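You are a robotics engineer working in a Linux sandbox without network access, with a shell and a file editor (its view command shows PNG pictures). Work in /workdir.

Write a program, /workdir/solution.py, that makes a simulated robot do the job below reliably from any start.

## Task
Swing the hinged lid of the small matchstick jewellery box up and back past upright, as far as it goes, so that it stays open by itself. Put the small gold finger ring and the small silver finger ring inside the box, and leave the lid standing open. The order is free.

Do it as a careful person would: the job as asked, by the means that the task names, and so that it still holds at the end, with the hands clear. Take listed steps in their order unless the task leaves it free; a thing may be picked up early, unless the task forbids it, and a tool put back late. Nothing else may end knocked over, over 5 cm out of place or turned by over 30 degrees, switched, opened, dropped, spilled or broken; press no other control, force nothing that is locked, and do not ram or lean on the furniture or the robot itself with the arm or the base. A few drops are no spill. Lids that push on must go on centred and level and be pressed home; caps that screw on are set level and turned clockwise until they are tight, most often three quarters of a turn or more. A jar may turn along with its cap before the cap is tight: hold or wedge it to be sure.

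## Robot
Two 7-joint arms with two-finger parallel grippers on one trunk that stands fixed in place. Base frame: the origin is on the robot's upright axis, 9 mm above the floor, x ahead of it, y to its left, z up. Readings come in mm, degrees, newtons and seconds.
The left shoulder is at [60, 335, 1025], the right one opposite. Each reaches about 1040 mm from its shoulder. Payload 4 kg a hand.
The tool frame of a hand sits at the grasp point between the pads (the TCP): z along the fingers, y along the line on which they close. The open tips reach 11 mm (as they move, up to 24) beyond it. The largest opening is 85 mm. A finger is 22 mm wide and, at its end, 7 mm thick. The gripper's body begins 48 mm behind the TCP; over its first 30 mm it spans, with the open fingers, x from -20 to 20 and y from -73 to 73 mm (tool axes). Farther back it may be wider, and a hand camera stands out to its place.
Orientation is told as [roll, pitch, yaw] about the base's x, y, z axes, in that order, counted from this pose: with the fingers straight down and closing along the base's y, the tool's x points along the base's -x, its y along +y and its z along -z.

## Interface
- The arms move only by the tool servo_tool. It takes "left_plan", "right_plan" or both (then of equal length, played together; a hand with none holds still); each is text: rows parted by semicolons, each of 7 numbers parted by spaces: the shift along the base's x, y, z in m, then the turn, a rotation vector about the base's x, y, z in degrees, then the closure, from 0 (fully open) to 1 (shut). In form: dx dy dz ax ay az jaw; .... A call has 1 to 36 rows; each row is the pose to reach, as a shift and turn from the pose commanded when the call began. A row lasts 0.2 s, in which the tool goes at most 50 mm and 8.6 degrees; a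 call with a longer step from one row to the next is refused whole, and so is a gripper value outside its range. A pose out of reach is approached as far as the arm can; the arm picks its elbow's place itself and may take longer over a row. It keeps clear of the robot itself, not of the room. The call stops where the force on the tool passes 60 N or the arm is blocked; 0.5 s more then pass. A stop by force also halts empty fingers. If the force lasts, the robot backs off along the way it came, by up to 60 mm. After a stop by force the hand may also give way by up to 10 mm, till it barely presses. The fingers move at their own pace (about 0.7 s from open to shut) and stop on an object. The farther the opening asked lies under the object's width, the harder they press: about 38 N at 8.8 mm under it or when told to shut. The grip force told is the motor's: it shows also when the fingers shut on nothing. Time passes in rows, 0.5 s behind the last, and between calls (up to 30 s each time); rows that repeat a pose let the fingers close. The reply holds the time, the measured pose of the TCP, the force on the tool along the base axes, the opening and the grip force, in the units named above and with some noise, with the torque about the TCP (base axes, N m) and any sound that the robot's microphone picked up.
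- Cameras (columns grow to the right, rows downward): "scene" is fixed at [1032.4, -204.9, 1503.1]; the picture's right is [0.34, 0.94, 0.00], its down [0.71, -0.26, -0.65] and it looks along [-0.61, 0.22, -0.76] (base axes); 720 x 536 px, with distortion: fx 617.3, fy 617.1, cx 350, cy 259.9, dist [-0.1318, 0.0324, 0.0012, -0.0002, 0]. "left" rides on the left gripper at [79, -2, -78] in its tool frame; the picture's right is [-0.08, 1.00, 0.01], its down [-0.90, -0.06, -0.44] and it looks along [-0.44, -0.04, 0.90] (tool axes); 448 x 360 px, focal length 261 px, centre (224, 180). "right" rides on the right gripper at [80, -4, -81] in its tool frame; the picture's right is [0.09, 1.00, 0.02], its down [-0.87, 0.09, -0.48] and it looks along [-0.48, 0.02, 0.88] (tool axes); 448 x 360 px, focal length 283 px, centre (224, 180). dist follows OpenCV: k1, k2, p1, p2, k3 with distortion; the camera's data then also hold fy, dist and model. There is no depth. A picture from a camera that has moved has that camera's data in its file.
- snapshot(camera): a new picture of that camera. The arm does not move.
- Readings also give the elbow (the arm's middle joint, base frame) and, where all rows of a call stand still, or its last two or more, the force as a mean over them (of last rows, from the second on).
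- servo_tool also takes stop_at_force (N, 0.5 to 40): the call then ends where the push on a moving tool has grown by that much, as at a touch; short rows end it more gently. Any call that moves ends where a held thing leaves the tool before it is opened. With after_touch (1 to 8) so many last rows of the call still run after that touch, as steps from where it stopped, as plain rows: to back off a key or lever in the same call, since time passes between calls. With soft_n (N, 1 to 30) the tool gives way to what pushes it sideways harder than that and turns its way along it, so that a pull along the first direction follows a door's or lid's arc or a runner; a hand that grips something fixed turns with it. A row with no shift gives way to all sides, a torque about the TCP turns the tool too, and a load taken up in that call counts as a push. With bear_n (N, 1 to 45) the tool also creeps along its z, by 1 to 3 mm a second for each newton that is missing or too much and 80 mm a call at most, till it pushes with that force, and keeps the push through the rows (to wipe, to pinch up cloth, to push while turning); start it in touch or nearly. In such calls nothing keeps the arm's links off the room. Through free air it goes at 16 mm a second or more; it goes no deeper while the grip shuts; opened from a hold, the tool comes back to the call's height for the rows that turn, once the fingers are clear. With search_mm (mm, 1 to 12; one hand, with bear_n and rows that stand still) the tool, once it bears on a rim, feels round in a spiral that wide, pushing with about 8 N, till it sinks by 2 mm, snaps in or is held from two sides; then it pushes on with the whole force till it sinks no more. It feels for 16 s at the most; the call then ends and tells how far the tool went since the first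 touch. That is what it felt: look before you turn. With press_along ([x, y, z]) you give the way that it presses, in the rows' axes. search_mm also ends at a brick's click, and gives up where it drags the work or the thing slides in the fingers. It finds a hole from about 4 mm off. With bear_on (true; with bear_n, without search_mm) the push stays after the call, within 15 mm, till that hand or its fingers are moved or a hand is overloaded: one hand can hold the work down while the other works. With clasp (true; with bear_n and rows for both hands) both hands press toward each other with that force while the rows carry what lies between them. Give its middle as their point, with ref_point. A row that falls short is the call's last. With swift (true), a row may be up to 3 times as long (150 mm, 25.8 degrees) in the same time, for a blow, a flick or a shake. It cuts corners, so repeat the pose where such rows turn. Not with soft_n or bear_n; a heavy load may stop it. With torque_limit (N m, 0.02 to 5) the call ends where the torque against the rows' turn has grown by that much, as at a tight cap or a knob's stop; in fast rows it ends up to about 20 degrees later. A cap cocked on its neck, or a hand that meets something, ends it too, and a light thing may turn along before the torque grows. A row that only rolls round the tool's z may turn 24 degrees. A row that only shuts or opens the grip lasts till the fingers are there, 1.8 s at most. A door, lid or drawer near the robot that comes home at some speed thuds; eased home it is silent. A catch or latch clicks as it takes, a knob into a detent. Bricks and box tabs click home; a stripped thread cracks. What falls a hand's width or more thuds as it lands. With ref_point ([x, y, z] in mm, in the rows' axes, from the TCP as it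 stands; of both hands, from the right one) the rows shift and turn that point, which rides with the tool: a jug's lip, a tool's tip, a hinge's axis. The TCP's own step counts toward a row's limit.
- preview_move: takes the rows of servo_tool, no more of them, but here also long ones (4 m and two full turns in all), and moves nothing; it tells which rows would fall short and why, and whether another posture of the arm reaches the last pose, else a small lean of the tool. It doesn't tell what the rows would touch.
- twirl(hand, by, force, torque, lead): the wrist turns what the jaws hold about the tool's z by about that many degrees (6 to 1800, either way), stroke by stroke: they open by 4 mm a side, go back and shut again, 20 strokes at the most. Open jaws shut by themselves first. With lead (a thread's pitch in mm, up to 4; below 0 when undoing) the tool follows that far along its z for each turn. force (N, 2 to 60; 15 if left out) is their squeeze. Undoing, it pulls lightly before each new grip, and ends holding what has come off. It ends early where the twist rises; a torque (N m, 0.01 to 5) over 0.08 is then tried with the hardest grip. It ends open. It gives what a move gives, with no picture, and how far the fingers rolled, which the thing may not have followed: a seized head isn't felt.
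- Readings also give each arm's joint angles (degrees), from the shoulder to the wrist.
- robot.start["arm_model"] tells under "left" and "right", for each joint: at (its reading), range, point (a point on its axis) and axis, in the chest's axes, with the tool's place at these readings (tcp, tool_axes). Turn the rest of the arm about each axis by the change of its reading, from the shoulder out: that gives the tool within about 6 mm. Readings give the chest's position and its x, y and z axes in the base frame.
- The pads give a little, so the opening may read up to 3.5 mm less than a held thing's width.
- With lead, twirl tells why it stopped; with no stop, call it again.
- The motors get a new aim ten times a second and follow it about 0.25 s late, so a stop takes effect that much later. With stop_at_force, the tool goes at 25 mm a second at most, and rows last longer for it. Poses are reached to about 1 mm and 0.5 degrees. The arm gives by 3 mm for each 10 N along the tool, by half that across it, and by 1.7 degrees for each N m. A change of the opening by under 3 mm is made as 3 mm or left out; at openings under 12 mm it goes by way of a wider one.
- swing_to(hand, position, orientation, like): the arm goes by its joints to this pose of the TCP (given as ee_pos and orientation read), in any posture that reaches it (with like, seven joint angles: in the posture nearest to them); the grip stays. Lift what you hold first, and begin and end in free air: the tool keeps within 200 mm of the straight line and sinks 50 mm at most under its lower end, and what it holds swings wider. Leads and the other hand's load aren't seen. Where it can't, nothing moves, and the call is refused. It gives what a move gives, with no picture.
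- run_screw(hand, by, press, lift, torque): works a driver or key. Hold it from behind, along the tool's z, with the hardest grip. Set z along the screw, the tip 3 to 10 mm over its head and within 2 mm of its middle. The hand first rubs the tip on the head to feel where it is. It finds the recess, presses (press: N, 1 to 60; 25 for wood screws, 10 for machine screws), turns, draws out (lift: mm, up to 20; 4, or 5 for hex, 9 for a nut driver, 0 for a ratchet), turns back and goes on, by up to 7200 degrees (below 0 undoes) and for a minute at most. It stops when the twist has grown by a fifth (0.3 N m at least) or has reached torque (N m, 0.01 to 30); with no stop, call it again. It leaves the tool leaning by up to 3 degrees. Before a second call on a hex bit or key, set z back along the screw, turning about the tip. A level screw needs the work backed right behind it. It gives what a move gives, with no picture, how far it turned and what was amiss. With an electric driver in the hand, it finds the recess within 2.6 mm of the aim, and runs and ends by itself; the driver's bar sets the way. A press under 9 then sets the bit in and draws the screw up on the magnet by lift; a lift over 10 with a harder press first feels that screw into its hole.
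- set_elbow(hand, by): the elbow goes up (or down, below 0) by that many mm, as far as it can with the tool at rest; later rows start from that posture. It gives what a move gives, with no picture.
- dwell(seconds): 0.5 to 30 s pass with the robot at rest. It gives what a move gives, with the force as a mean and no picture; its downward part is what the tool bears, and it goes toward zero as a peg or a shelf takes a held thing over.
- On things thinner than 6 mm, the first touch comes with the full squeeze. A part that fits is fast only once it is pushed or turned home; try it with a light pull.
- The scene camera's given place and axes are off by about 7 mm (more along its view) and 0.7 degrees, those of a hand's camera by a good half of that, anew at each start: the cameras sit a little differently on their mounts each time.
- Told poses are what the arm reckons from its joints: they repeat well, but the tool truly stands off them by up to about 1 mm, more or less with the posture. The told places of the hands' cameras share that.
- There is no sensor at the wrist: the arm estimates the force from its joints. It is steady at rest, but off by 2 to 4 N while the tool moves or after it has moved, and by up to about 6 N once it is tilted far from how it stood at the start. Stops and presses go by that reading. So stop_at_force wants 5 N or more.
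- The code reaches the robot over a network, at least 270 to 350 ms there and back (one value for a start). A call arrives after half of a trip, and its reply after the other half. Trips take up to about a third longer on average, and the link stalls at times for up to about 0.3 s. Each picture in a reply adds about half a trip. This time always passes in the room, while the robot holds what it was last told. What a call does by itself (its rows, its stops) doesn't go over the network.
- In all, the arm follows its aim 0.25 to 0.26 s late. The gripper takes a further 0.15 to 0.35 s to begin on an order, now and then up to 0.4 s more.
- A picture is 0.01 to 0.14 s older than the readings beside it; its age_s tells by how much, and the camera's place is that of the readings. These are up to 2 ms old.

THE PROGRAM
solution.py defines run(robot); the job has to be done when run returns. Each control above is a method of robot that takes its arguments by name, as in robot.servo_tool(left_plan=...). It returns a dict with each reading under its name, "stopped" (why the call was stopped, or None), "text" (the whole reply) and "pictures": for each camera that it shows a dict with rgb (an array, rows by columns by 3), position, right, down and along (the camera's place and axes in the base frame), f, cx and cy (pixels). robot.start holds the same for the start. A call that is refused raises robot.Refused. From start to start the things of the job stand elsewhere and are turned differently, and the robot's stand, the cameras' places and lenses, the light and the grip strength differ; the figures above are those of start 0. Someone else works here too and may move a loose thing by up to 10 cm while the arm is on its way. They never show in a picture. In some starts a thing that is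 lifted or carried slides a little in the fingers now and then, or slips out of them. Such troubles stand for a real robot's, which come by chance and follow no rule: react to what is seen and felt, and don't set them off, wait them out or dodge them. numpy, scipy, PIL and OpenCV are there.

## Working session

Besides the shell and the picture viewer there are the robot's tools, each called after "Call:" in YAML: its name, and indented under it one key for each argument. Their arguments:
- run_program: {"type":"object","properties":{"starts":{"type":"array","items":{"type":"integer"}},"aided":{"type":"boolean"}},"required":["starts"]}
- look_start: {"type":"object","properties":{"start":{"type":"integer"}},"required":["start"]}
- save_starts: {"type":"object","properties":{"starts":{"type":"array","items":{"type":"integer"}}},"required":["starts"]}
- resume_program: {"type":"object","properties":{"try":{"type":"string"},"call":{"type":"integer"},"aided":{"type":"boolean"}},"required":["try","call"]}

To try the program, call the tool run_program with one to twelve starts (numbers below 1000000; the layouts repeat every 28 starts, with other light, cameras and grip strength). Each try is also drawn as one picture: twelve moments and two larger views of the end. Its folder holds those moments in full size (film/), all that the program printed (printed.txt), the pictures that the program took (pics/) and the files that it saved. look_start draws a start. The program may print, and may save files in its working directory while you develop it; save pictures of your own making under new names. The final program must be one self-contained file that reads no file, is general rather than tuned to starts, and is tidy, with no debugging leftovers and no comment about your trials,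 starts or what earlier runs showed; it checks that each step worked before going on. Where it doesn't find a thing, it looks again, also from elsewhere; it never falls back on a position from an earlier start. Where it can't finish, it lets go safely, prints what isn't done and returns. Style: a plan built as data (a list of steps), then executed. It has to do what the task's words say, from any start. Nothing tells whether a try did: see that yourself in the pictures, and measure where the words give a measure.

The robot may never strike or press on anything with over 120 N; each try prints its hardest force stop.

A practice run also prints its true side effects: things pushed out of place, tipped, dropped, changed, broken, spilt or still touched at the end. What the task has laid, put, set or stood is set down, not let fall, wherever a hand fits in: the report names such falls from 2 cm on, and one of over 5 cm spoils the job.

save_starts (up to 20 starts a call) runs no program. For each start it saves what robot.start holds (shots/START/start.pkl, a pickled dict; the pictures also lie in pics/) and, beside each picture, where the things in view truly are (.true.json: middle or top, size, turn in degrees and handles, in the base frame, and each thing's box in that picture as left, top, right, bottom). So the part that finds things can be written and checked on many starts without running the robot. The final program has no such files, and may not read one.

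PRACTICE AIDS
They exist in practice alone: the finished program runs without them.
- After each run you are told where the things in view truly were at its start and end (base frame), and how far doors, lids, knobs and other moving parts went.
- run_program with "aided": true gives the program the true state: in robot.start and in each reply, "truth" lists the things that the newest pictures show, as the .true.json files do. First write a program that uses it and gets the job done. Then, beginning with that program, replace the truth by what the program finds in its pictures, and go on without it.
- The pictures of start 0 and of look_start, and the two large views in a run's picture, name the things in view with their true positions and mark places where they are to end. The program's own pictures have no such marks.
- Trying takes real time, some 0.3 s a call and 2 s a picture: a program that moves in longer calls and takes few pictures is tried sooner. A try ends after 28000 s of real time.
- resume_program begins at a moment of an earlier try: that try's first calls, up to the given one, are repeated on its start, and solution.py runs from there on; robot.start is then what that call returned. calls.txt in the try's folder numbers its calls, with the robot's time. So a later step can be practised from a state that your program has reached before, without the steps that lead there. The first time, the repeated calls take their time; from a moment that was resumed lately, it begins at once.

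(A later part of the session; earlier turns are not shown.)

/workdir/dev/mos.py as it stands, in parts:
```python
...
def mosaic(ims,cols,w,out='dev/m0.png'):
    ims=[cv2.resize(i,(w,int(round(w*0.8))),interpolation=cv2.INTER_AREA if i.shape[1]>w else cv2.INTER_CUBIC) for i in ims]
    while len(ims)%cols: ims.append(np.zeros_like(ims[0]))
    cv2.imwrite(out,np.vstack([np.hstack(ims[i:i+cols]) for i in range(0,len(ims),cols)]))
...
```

Call:
run_program:
  starts: [14,15,16,17,18,19,20]

```text
start 14: the program ran to its end; ended at 277 s after 149 calls; force stops 0; side effects: none; picture: runs/026_start14/film.png
truly, at the start (base frame, mm): jewellery box lid middle [713.0, 86.0, 798.0], turned to -0.0 degrees (shut 0.0, open 110.0); gold ring middle [624.0, 486.0, 754.0], turned -37.0 degrees; silver ring middle [621.0, -242.0, 754.0], turned 154.0 degrees; bangle middle [655.0, 381.0, 755.0], turned -84.0 degrees; matchstick jewellery box middle [714.0, 86.0, 774.0], turned -84.0 degrees
truly, at the end (base frame, mm): jewellery box lid middle [767.0, 90.0, 831.0], turned to 110.0 degrees (shut 0.0, open 110.0); gold ring middle [709.0, 104.0, 758.0], turned -76.0 degrees; jewellery box top [713.0, 85.0, 756.0], turned -85.0 degrees; silver ring middle [713.0, 67.0, 758.0], turned -175.0 degrees; bangle middle [655.0, 381.0, 755.0], turned -84.0 degrees; matchstick jewellery box middle [713.0, 85.0, 774.0], turned -85.0 degrees
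truly, parts that move: jewellery box lid turns from 0 (shut) to 110 (open) degrees: -0 at the start, -0 to 110 on the way, 110 at the end; tweezer leg turns from 0 (shut) to 4 (open) degrees: -0 at the start, -0 to -0 on the way, -0 at the end
Setback while trying to put the silver ring in the box: the right hand stopped: stopped in row 8 (right hand): the held thing left the tool; the commanded pose is now the measured one
Setback while trying to put the silver ring in the box: the right hand stopped: stopped in row 3 (right hand): the held thing left the tool; the commanded pose is now the measured one
Done: the lid stands open and both rings lie in the box.

start 15: the program ran to its end; ended at 200 s after 110 calls; force stops 0; side effects: none; picture: runs/026_start15/film.png
truly, at the start (base frame, mm): jewellery box lid middle [658.0, 8.0, 804.0], turned to -0.0 degrees (shut 0.0, open 110.0); gold ring middle [671.0, 171.0, 760.0], turned -58.0 degrees; silver ring middle [564.0, -97.0, 760.0], turned -70.0 degrees; bangle middle [641.0, 309.0, 761.0], turned -92.0 degrees; matchstick jewellery box middle [660.0, 8.0, 780.0], turned -92.0 degrees; match middle [736.0, 392.0, 760.0], turned -102.0 degrees; match middle [752.0, 361.0, 760.0], turned -43.0 degrees; match middle [802.0, 327.0, 760.0], turned -101.0 degrees; match middle [773.0, 405.0, 760.0], turned 2.0 degrees
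truly, at the end (base frame, mm): jewellery box lid middle [714.0, 6.0, 837.0], turned to 110.0 degrees (shut 0.0, open 110.0); gold ring middle [658.0, 25.0, 764.0], turned -110.0 degrees; jewellery box top [660.0, 8.0, 762.0], turned -91.0 degrees; silver ring middle [658.0, -11.0, 764.0], turned -68.0 degrees; bangle middle [641.0, 309.0, 761.0], turned -92.0 degrees; match middle [736.0, 392.0, 760.0], turned -102.0 degrees; match middle [752.0, 361.0, 760.0], turned -43.0 degrees; matchstick jewellery box middle [660.0, 8.0, 780.0], turned -91.0 degrees
truly, parts that move: jewellery box lid turns from 0 (shut) to 110 (open) degrees: -0 at the start, -0 to 110 on the way, 110 at the end; tweezer leg turns from 0 (shut) to 4 (open) degrees: -0 at the start, -0 to -0 on the way, -0 at the end
Setback while trying to put the gold ring in the box: the left hand stopped: stopped in row 10 (left hand): the held thing left the tool; the commanded pose is now the measured one
Done: the lid stands open and both rings lie in the box.

start 16: the program ran to its end; ended at 190 s after 105 calls; force stops 0; side effects: none; picture: runs/026_start16/film.png
truly, at the start (base frame, mm): jewellery box lid middle [680.0, -6.0, 807.0], turned to -0.0 degrees (shut 0.0, open 110.0); gold ring middle [568.0, -20.0, 763.0], turned -153.0 degrees; jewellery box top [681.0, -6.0, 766.0], turned -93.0 degrees; silver ring middle [596.0, -322.0, 764.0], turned 146.0 degrees; matchstick jewellery box middle [681.0, -6.0, 783.0], turned -93.0 degrees; varnish brush middle [831.0, -251.0, 768.0], turned 5.0 degrees; bangle middle [667.0, 295.0, 764.0], turned -93.0 degrees; paint brush middle [847.0, -308.0, 767.0], turned 20.0 degrees; glue brush middle [853.0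, -129.0, 766.0], turned -46.0 degrees
truly, at the end (base frame, mm): jewellery box lid middle [737.0, -10.0, 840.0], turned to 110.0 degrees (shut 0.0, open 110.0); gold ring middle [680.0, -24.0, 767.0], turned -157.0 degrees; jewellery box top [683.0, -6.0, 766.0], turned -94.0 degrees; silver ring middle [682.0, 12.0, 768.0], turned 177.0 degrees
truly, parts that move: jewellery box lid turns from 0 (shut) to 110 (open) degrees: -0 at the start, -0 to 110 on the way, 110 at the end; tweezer leg turns from 0 (shut) to 4 (open) degrees: -0 at the start, -0 to -0 on the way, -0 at the end
Done: the lid stands open and both rings lie in the box.

start 17: the program ran to its end; ended at 186 s after 109 calls; force stops 0; side effects: none; picture: runs/026_start17/film.png
truly, at the start (base frame, mm): jewellery box lid middle [666.0, 87.0, 806.0], turned to -0.0 degrees (shut 0.0, open 110.0); gold ring middle [545.0, 335.0, 762.0], turned 156.0 degrees; jewellery box top [667.0, 87.0, 764.0], turned -86.0 degrees; silver ring middle [573.0, -38.0, 762.0], turned 161.0 degrees; bangle middle [615.0, 384.0, 762.0], turned -86.0 degrees; matchstick jewellery box middle [667.0, 87.0, 781.0], turned -86.0 degrees
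truly, at the end (base frame, mm): jewellery box lid middle [722.0, 92.0, 838.0], turned to 110.0 degrees (shut 0.0, open 110.0); gold ring middle [665.0, 105.0, 766.0], turned 132.0 degrees; jewellery box top [669.0, 87.0, 764.0], turned -84.0 degrees; silver ring middle [669.0, 69.0, 766.0], turned 167.0 degrees; bangle middle [615.0, 384.0, 762.0], turned -86.0 degrees; matchstick jewellery box middle [669.0, 87.0, 781.0], turned -84.0 degrees; match middle [717.0, 483.0, 762.0], turned -116.0 degrees
truly, parts that move: jewellery box lid turns from 0 (shut) to 110 (open) degrees: -0 at the start, -0 to 110 on the way, 110 at the end; tweezer leg turns from 0 (shut) to 4 (open) degrees: -0 at the start, -0 to -0 on the way, -0 at the end
Done: the lid stands open and both rings lie in the box.

start 18: the program ran to its end; ended at 188 s after 107 calls; force stops 0; side effects: none; picture: runs/026_start18/film.png
truly, at the start (base frame, mm): jewellery box lid middle [701.0, -45.0, 813.0], turned to -0.0 degrees (shut 0.0, open 110.0); gold ring middle [670.0, 178.0, 769.0], turned -71.0 degrees; silver ring middle [607.0, -411.0, 769.0], turned 62.0 degrees; matchstick jewellery box middle [703.0, -45.0, 788.0], turned -97.0 degrees
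truly, at the end (base frame, mm): jewellery box lid middle [757.0, -52.0, 845.0], turned to 110.0 degrees (shut 0.0, open 110.0); gold ring middle [705.0, -27.0, 773.0], turned -93.0 degrees; jewellery box top [704.0, -45.0, 771.0], turned -98.0 degrees; silver ring middle [699.0, -64.0, 773.0], turned 94.0 degrees; bangle middle [709.0, 256.0, 769.0], turned -97.0 degrees; matchstick jewellery box middle [704.0, -45.0, 788.0], turned -98.0 degrees
truly, parts that move: jewellery box lid turns from 0 (shut) to 110 (open) degrees: -0 at the start, -0 to 110 on the way, 110 at the end
Done: the lid stands open and both rings lie in the box.

start 19: the program ran to its end; ended at 212 s after 111 calls; force stops 0; side effects: none; picture: runs/026_start19/film.png
truly, at the start (base frame, mm): jewellery box lid middle [678.0, 76.0, 797.0], turned to -0.0 degrees (shut 0.0, open 110.0); gold ring middle [622.0, 318.0, 753.0], turned 12.0 degrees; silver ring middle [767.0, -166.0, 753.0], turned 162.0 degrees; bangle middle [615.0, 371.0, 754.0], turned -83.0 degrees; matchstick jewellery box middle [679.0, 76.0, 773.0], turned -83.0 degrees
truly, at the end (base frame, mm): jewellery box lid middle [734.0, 85.0, 830.0], turned to 110.0 degrees (shut 0.0, open 110.0); gold ring middle [679.0, 96.0, 757.0], turned -27.0 degrees; jewellery box top [681.0, 77.0, 756.0], turned -81.0 degrees; silver ring middle [683.0, 59.0, 757.0], turned -171.0 degrees; bangle middle [615.0, 371.0, 754.0], turned -83.0 degrees; matchstick jewellery box middle [681.0, 77.0, 773.0], turned -81.0 degrees
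truly, parts that move: jewellery box lid turns from 0 (shut) to 110 (open) degrees: -0 at the start, -0 to 110 on the way, 110 at the end; green matchbox tray slides from 0 (shut) to 40 (open) mm: 0 at the start, 0 to 0 on the way, 0 at the end
Done: the lid stands open and both rings lie in the box.

start 20: the program ran to its end; ended at 184 s after 107 calls; force stops 0; side effects: none; picture: runs/026_start20/film.png
truly, at the start (base frame, mm): jewellery box lid middle [647.0, -17.0, 810.0], turned to -0.0 degrees (shut 0.0, open 110.0); gold ring middle [673.0, 218.0, 766.0], turned 80.0 degrees; silver ring middle [536.0, -249.0, 766.0], turned 142.0 degrees; matchstick jewellery box middle [648.0, -17.0, 786.0], turned -88.0 degrees; bangle middle [610.0, 282.0, 767.0], turned -88.0 degrees
truly, at the end (base frame, mm): jewellery box lid middle [703.0, -16.0, 843.0], turned to 110.0 degrees (shut 0.0, open 110.0); gold ring middle [647.0, 2.0, 770.0], turned 62.0 degrees; jewellery box top [649.0, -17.0, 768.0], turned -90.0 degrees; silver ring middle [647.0, -35.0, 770.0], turned 161.0 degrees; bangle middle [610.0, 282.0, 767.0], turned -88.0 degrees; matchstick jewellery box middle [649.0, -17.0, 786.0], turned -90.0 degrees
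truly, parts that move: jewellery box lid turns from 0 (shut) to 110 (open) degrees: -0 at the start, -0 to 110 on the way, 110 at the end
Done: the lid stands open and both rings lie in the box.
```

Call:
run_program:
  starts: [21,22,23,24,25,26,27]

```text
start 21: the program ran to its end; ended at 189 s after 107 calls; force stops 0; side effects: none; picture: runs/027_start21/film.png
truly, at the start (base frame, mm): jewellery box lid middle [718.0, -12.0, 813.0], turned to -0.0 degrees (shut 0.0, open 110.0); gold ring middle [773.0, 205.0, 769.0], turned 66.0 degrees; silver ring middle [586.0, -107.0, 769.0], turned -87.0 degrees; matchstick jewellery box middle [720.0, -13.0, 788.0], turned -93.0 degrees; bangle middle [705.0, 289.0, 769.0], turned -93.0 degrees
truly, at the end (base frame, mm): jewellery box lid middle [775.0, -16.0, 845.0], turned to 110.0 degrees (shut 0.0, open 110.0); gold ring middle [721.0, 6.0, 773.0], turned 60.0 degrees; jewellery box top [721.0, -12.0, 771.0], turned -93.0 degrees; silver ring middle [719.0, -31.0, 773.0], turned -80.0 degrees; bangle middle [705.0, 289.0, 769.0], turned -93.0 degrees
truly, parts that move: jewellery box lid turns from 0 (shut) to 110 (open) degrees: -0 at the start, -0 to 110 on the way, 110 at the end
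Done: the lid stands open and both rings lie in the box.

start 22: the program ran to its end; ended at 193 s after 110 calls; force stops 0; side effects: none; picture: runs/027_start22/film.png
truly, at the start (base frame, mm): jewellery box lid middle [674.0, 26.0, 812.0], turned to -0.0 degrees (shut 0.0, open 110.0); gold ring middle [712.0, 211.0, 768.0], turned -141.0 degrees; silver ring middle [554.0, -366.0, 768.0], turned 176.0 degrees; bangle middle [633.0, 325.0, 768.0], turned -88.0 degrees; matchstick jewellery box middle [675.0, 26.0, 787.0], turned -88.0 degrees; match middle [802.0, 374.0, 768.0], turned 112.0 degrees; match middle [816.0, 393.0, 768.0], turned -48.0 degrees; long matchstick panel middle [862.0, 196.0, 769.0], turned -88.0 degrees; match middle [845.0, 343.0, 768.0], turned -81.0 degrees
truly, at the end (base frame, mm): jewellery box lid middle [730.0, 29.0, 844.0], turned to 110.0 degrees (shut 0.0, open 110.0); gold ring middle [674.0, 44.0, 772.0], turned -157.0 degrees; jewellery box top [677.0, 26.0, 770.0], turned -87.0 degrees; silver ring middle [676.0, 8.0, 772.0], turned -145.0 degrees; bangle middle [633.0, 325.0, 768.0], turned -88.0 degrees; matchstick jewellery box middle [677.0, 26.0, 787.0], turned -87.0 degrees
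truly, parts that move: jewellery box lid turns from 0 (shut) to 110 (open) degrees: -0 at the start, -0 to 110 on the way, 110 at the end; tweezer leg turns from 0 (shut) to 4 (open) degrees: -0 at the start, -0 to -0 on the way, -0 at the end
Done: the lid stands open and both rings lie in the box.

start 23: the program ran to its end; ended at 197 s after 110 calls; force stops 0; side effects: none; picture: runs/027_start23/film.png
truly, at the start (base frame, mm): jewellery box lid middle [670.0, 8.0, 800.0], turned to -0.0 degrees (shut 0.0, open 110.0); gold ring middle [620.0, 413.0, 756.0], turned -163.0 degrees; silver ring middle [551.0, -214.0, 756.0], turned 155.0 degrees; matchstick jewellery box middle [672.0, 8.0, 776.0], turned -91.0 degrees; bangle middle [646.0, 309.0, 757.0], turned -91.0 degrees; paint brush middle [831.0, -282.0, 760.0], turned -8.0 degrees
truly, at the end (base frame, mm): jewellery box lid middle [726.0, 7.0, 833.0], turned to 110.0 degrees (shut 0.0, open 110.0); gold ring middle [671.0, 25.0, 760.0], turned 144.0 degrees; jewellery box top [673.0, 7.0, 759.0], turned -90.0 degrees; silver ring middle [670.0, -12.0, 760.0], turned 173.0 degrees; bangle middle [646.0, 309.0, 757.0], turned -91.0 degrees
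truly, parts that move: jewellery box lid turns from 0 (shut) to 110 (open) degrees: -0 at the start, -0 to 110 on the way, 110 at the end; tweezer leg turns from 0 (shut) to 4 (open) degrees: -0 at the start, -0 to -0 on the way, -0 at the end; green matchbox tray slides from 0 (shut) to 40 (open) mm: 0 at the start, 0 to 0 on the way, 0 at the end; purple matchbox tray slides from 0 (shut) to 40 (open) mm: 0 at the start, 0 to 0 on the way, 0 at the end
Done: the lid stands open and both rings lie in the box.

start 24: the program ran to its end; ended at 203 s after 114 calls; force stops 0; side effects: none; picture: runs/027_start24/film.png
truly, at the start (base frame, mm): jewellery box lid middle [651.0, 14.0, 806.0], turned to -0.0 degrees (shut 0.0, open 110.0); gold ring middle [713.0, 386.0, 762.0], turned 72.0 degrees; silver ring middle [570.0, -161.0, 762.0], turned -141.0 degrees; matchstick jewellery box middle [652.0, 14.0, 782.0], turned -88.0 degrees; bangle middle [614.0, 313.0, 763.0], turned -88.0 degrees
truly, at the end (base frame, mm): jewellery box lid middle [707.0, 16.0, 839.0], turned to 110.0 degrees (shut 0.0, open 110.0); gold ring middle [651.0, 32.0, 766.0], turned 39.0 degrees; jewellery box top [653.0, 14.0, 765.0], turned -87.0 degrees; silver ring middle [651.0, -5.0, 766.0], turned -128.0 degrees; bangle middle [614.0, 313.0, 763.0], turned -88.0 degrees; match middle [721.0, 435.0, 762.0], turned 78.0 degrees; matchstick jewellery box middle [653.0, 14.0, 782.0], turned -87.0 degrees; match middle [745.0, 411.0, 762.0], turned -105.0 degrees; match middle [761.0, 373.0, 762.0], turned -33.0 degrees
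truly, parts that move: jewellery box lid turns from 0 (shut) to 110 (open) degrees: -0 at the start, -0 to 110 on the way, 110 at the end; tweezer leg turns from 0 (shut) to 4 (open) degrees: -0 at the start, -0 to -0 on the way, -0 at the end
Done: the lid stands open and both rings lie in the box.

start 25: the program ran to its end; ended at 169 s after 101 calls; force stops 0; side effects: none; picture: runs/027_start25/film.png
truly, at the start (base frame, mm): jewellery box lid middle [670.0, -75.0, 808.0], turned to -0.0 degrees (shut 0.0, open 110.0); gold ring middle [566.0, -116.0, 764.0], turned -175.0 degrees; silver ring middle [565.0, -291.0, 764.0], turned 119.0 degrees; matchstick jewellery box middle [672.0, -75.0, 784.0], turned -92.0 degrees; bangle middle [653.0, 226.0, 765.0], turned -92.0 degrees
truly, at the end (base frame, mm): jewellery box lid middle [727.0, -78.0, 841.0], turned to 110.0 degrees (shut 0.0, open 110.0); gold ring middle [670.0, -92.0, 768.0], turned -173.0 degrees; jewellery box top [674.0, -75.0, 767.0], turned -93.0 degrees; silver ring middle [672.0, -57.0, 768.0], turned 141.0 degrees; bangle middle [653.0, 226.0, 765.0], turned -92.0 degrees; matchstick jewellery box middle [674.0, -75.0, 784.0], turned -93.0 degrees; match middle [752.0, 312.0, 764.0], turned -64.0 degrees; match middle [782.0, 321.0, 766.0], turned 23.0 degrees
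truly, parts that move: jewellery box lid turns from 0 (shut) to 110 (open) degrees: -0 at the start, -0 to 110 on the way, 110 at the end
Done: the lid stands open and both rings lie in the box.

start 26: the program ran to its end; ended at 195 s after 109 calls; force stops 0; side effects: none; picture: runs/027_start26/film.png
truly, at the start (base frame, mm): jewellery box lid middle [674.0, 9.0, 798.0], turned to -0.0 degrees (shut 0.0, open 110.0); gold ring middle [663.0, 134.0, 754.0], turned -45.0 degrees; jewellery box top [675.0, 9.0, 756.0], turned -88.0 degrees; silver ring middle [698.0, -156.0, 754.0], turned -119.0 degrees; bangle middle [637.0, 308.0, 754.0], turned -88.0 degrees; matchstick jewellery box middle [675.0, 9.0, 773.0], turned -88.0 degrees
truly, at the end (base frame, mm): jewellery box lid middle [731.0, 11.0, 830.0], turned to 110.0 degrees (shut 0.0, open 110.0); gold ring middle [675.0, 27.0, 758.0], turned -83.0 degrees; jewellery box top [677.0, 9.0, 756.0], turned -87.0 degrees; silver ring middle [676.0, -9.0, 758.0], turned -104.0 degrees; bangle middle [637.0, 308.0, 754.0], turned -88.0 degrees; match middle [739.0, 401.0, 754.0], turned -84.0 degrees; match middle [752.0, 391.0, 754.0], turned -107.0 degrees
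truly, parts that move: jewellery box lid turns from 0 (shut) to 110 (open) degrees: -0 at the start, -0 to 110 on the way, 110 at the end
Done: the lid stands open and both rings lie in the box.

start 27: the program ran to its end; ended at 214 s after 109 calls; force stops 0; side effects: none; picture: runs/027_start27/film.png
truly, at the start (base frame, mm): jewellery box lid middle [700.0, 71.0, 802.0], turned to -0.0 degrees (shut 0.0, open 110.0); gold ring middle [636.0, 187.0, 758.0], turned -15.0 degrees; jewellery box top [701.0, 71.0, 760.0], turned -88.0 degrees; silver ring middle [567.0, -17.0, 758.0], turned 116.0 degrees; bangle middle [660.0, 370.0, 758.0], turned -88.0 degrees
truly, at the end (base frame, mm): jewellery box lid middle [761.0, 76.0, 834.0], turned to 110.0 degrees (shut 0.0, open 110.0); gold ring middle [705.0, 90.0, 762.0], turned -31.0 degrees; jewellery box top [708.0, 72.0, 760.0], turned -85.0 degrees; silver ring middle [708.0, 53.0, 762.0], turned 116.0 degrees; bangle middle [660.0, 370.0, 758.0], turned -88.0 degrees; matchstick jewellery box middle [708.0, 72.0, 777.0], turned -85.0 degrees
truly, parts that move: jewellery box lid turns from 0 (shut) to 110 (open) degrees: -0 at the start, -0 to 110 on the way, 110 at the end; tweezer leg turns from 0 (shut) to 4 (open) degrees: -0 at the start, -0 to -0 on the way, -0 at the end
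Done: the lid stands open and both rings lie in the box.
```

```bash
cd /workdir && ls runs/026_start15/film | head -20; python - <<'EOF'
import glob,cv2,sys,json
sys.path.insert(0,'dev'); from mos import mosaic
ims=[]
for d in sorted(glob.glob('runs/02[67]_*')):
    f=sorted(glob.glob(d+'/pics/*.png'))[-1]; i=cv2.imread(f); cv2.putText(i,d[9:],(4,22),0,0.8,(255,0,255),2); ims.append(i)
mosaic(ims,5,300)
EOF
ls runs/026_start15/pics | grep png | tr '\n' ' '; sed -n '64,82p' runs/026_start15/calls.txt | tr '\n' ';'; rm -rf dev/__pycache__
```

```text
00_0s.png
01_14s.png
02_34s.png
03_43s.png
04_66s.png
05_77s.png
06_98s.png
07_111s.png
08_134s.png
09_151s.png
10_181s.png
11_200s.png
000_left.png 000_right.png 000_scene.png 004_left.png 007_left.png 009_left.png 011_left.png 016_right.png 018_right.png 021_right.png 023_right.png 024_scene.png 026_left.png 030_scene.png 032_left.png 037_right.png 042_left.png 048_right.png 049_left.png 056_right.png 067_right.png 075_left.png 078_left.png 081_left.png 098_left.png 100_left.png 105_right.png 108_right.png 116_right.png 125_right.png 130_left.png 64 113.3 s servo_tool;65 116.2 s servo_tool;66 116.6 s snapshot;67 119.2 s servo_tool;68 122.7 s servo_tool;69 124.5 s servo_tool;70 126.0 s servo_tool;71 128.9 s servo_tool;72 130.2 s servo_tool;73 131.8 s servo_tool;74 133.7 s servo_tool;75 134.7 s servo_tool;76 138.0 s servo_tool;77 139.1 s swing_to;78 142.5 s servo_tool;79 142.9 s snapshot;80 145.5 s servo_tool;81 145.8 s snapshot;82 149.4 s servo_tool;
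```

View /workdir/dev/m0.png

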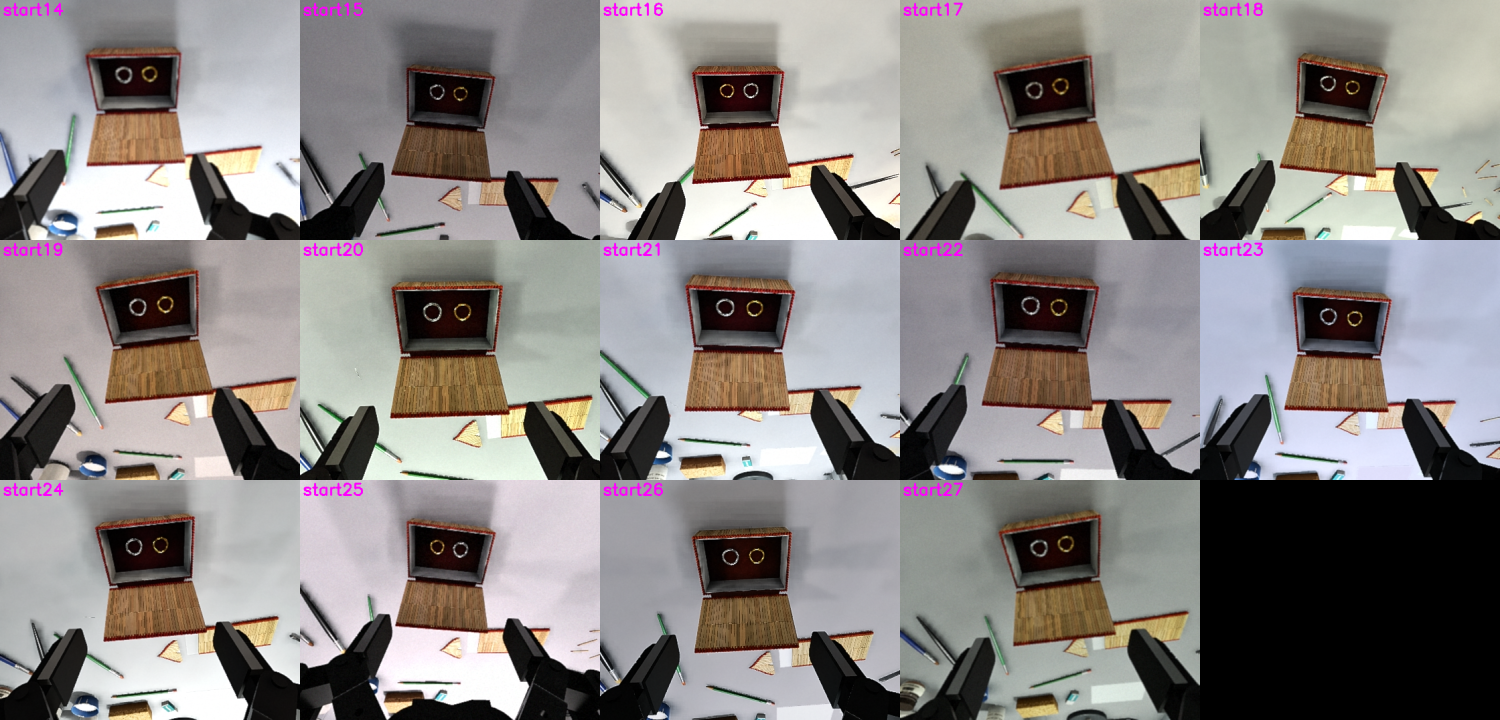

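View /workdir/runs/026_start15/film.png

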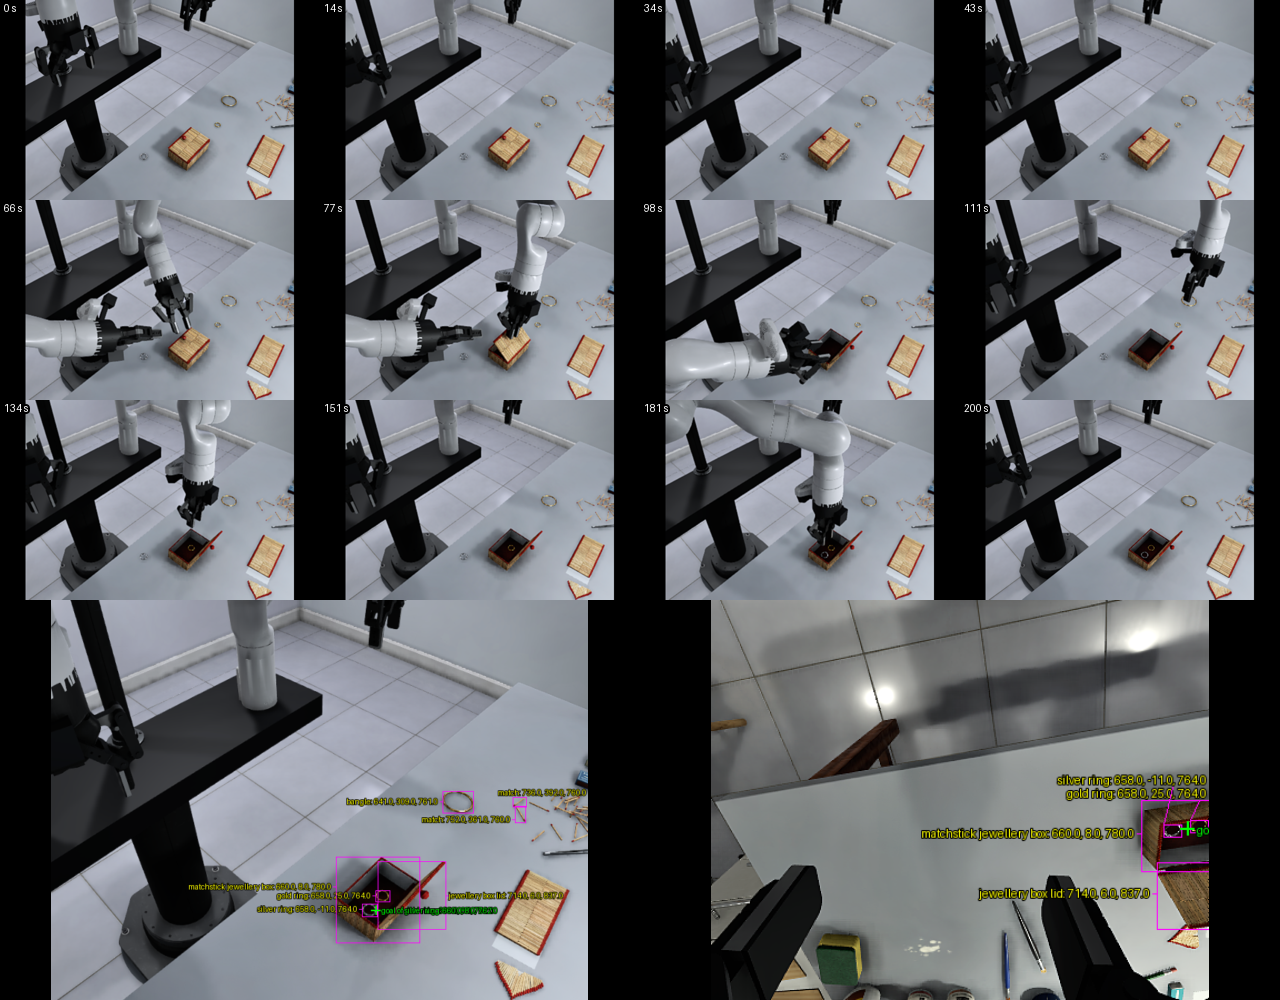

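```bash
cd /workdir && cmp solution.py runs/027_start27/solution.py && cmp solution.py runs/026_start14/solution.py && echo "same file as tried"; rm -rf dev_bak1; tail -36 solution.py
```

```text
same file as tried
    tries: int = 2
    essential: bool = False


PLAN = [
    Step("calibrate the left camera", Job.calibrate_camera, ("left",), tries=1),
    Step("calibrate the right camera", Job.calibrate_camera, ("right",), tries=1),
    Step("find the box", Job.find_box, essential=True),
    Step("get the gold ring clear of the lid", Job.free_ring, ("gold",), tries=5),
    Step("get the silver ring clear of the lid", Job.free_ring, ("silver",), tries=5),
    Step("open the lid", Job.open_lid, tries=5, essential=True),
    Step("put the gold ring in the box", Job.stow_ring, ("gold",), tries=8),
    Step("put the silver ring in the box", Job.stow_ring, ("silver",), tries=8),
    Step("check the lid and the rings", Job.inspect),
]


def run(robot):
    """Works through the plan; after a setback it clears the hands and starts from the top."""
    job, setbacks, pending = Job(robot), Counter(), list(PLAN)
    while pending:
        step = pending.pop(0)
        try:
            step.action(job, *step.arguments)
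        except (Setback, robot.Refused) as trouble:
            print(f"Setback while trying to {step.name}: {trouble}")
            job.clear_hands()
            setbacks[step] += 1
            if step.essential and setbacks[step] == step.tries:
                break
            pending = [step for step in PLAN if setbacks[step] < step.tries]
    job.clear_hands()
    if job.undone():
        print(f"Not done: {', '.join(job.undone())}.")
    else:
        print("Done: the lid stands open and both rings lie in the box.")
```

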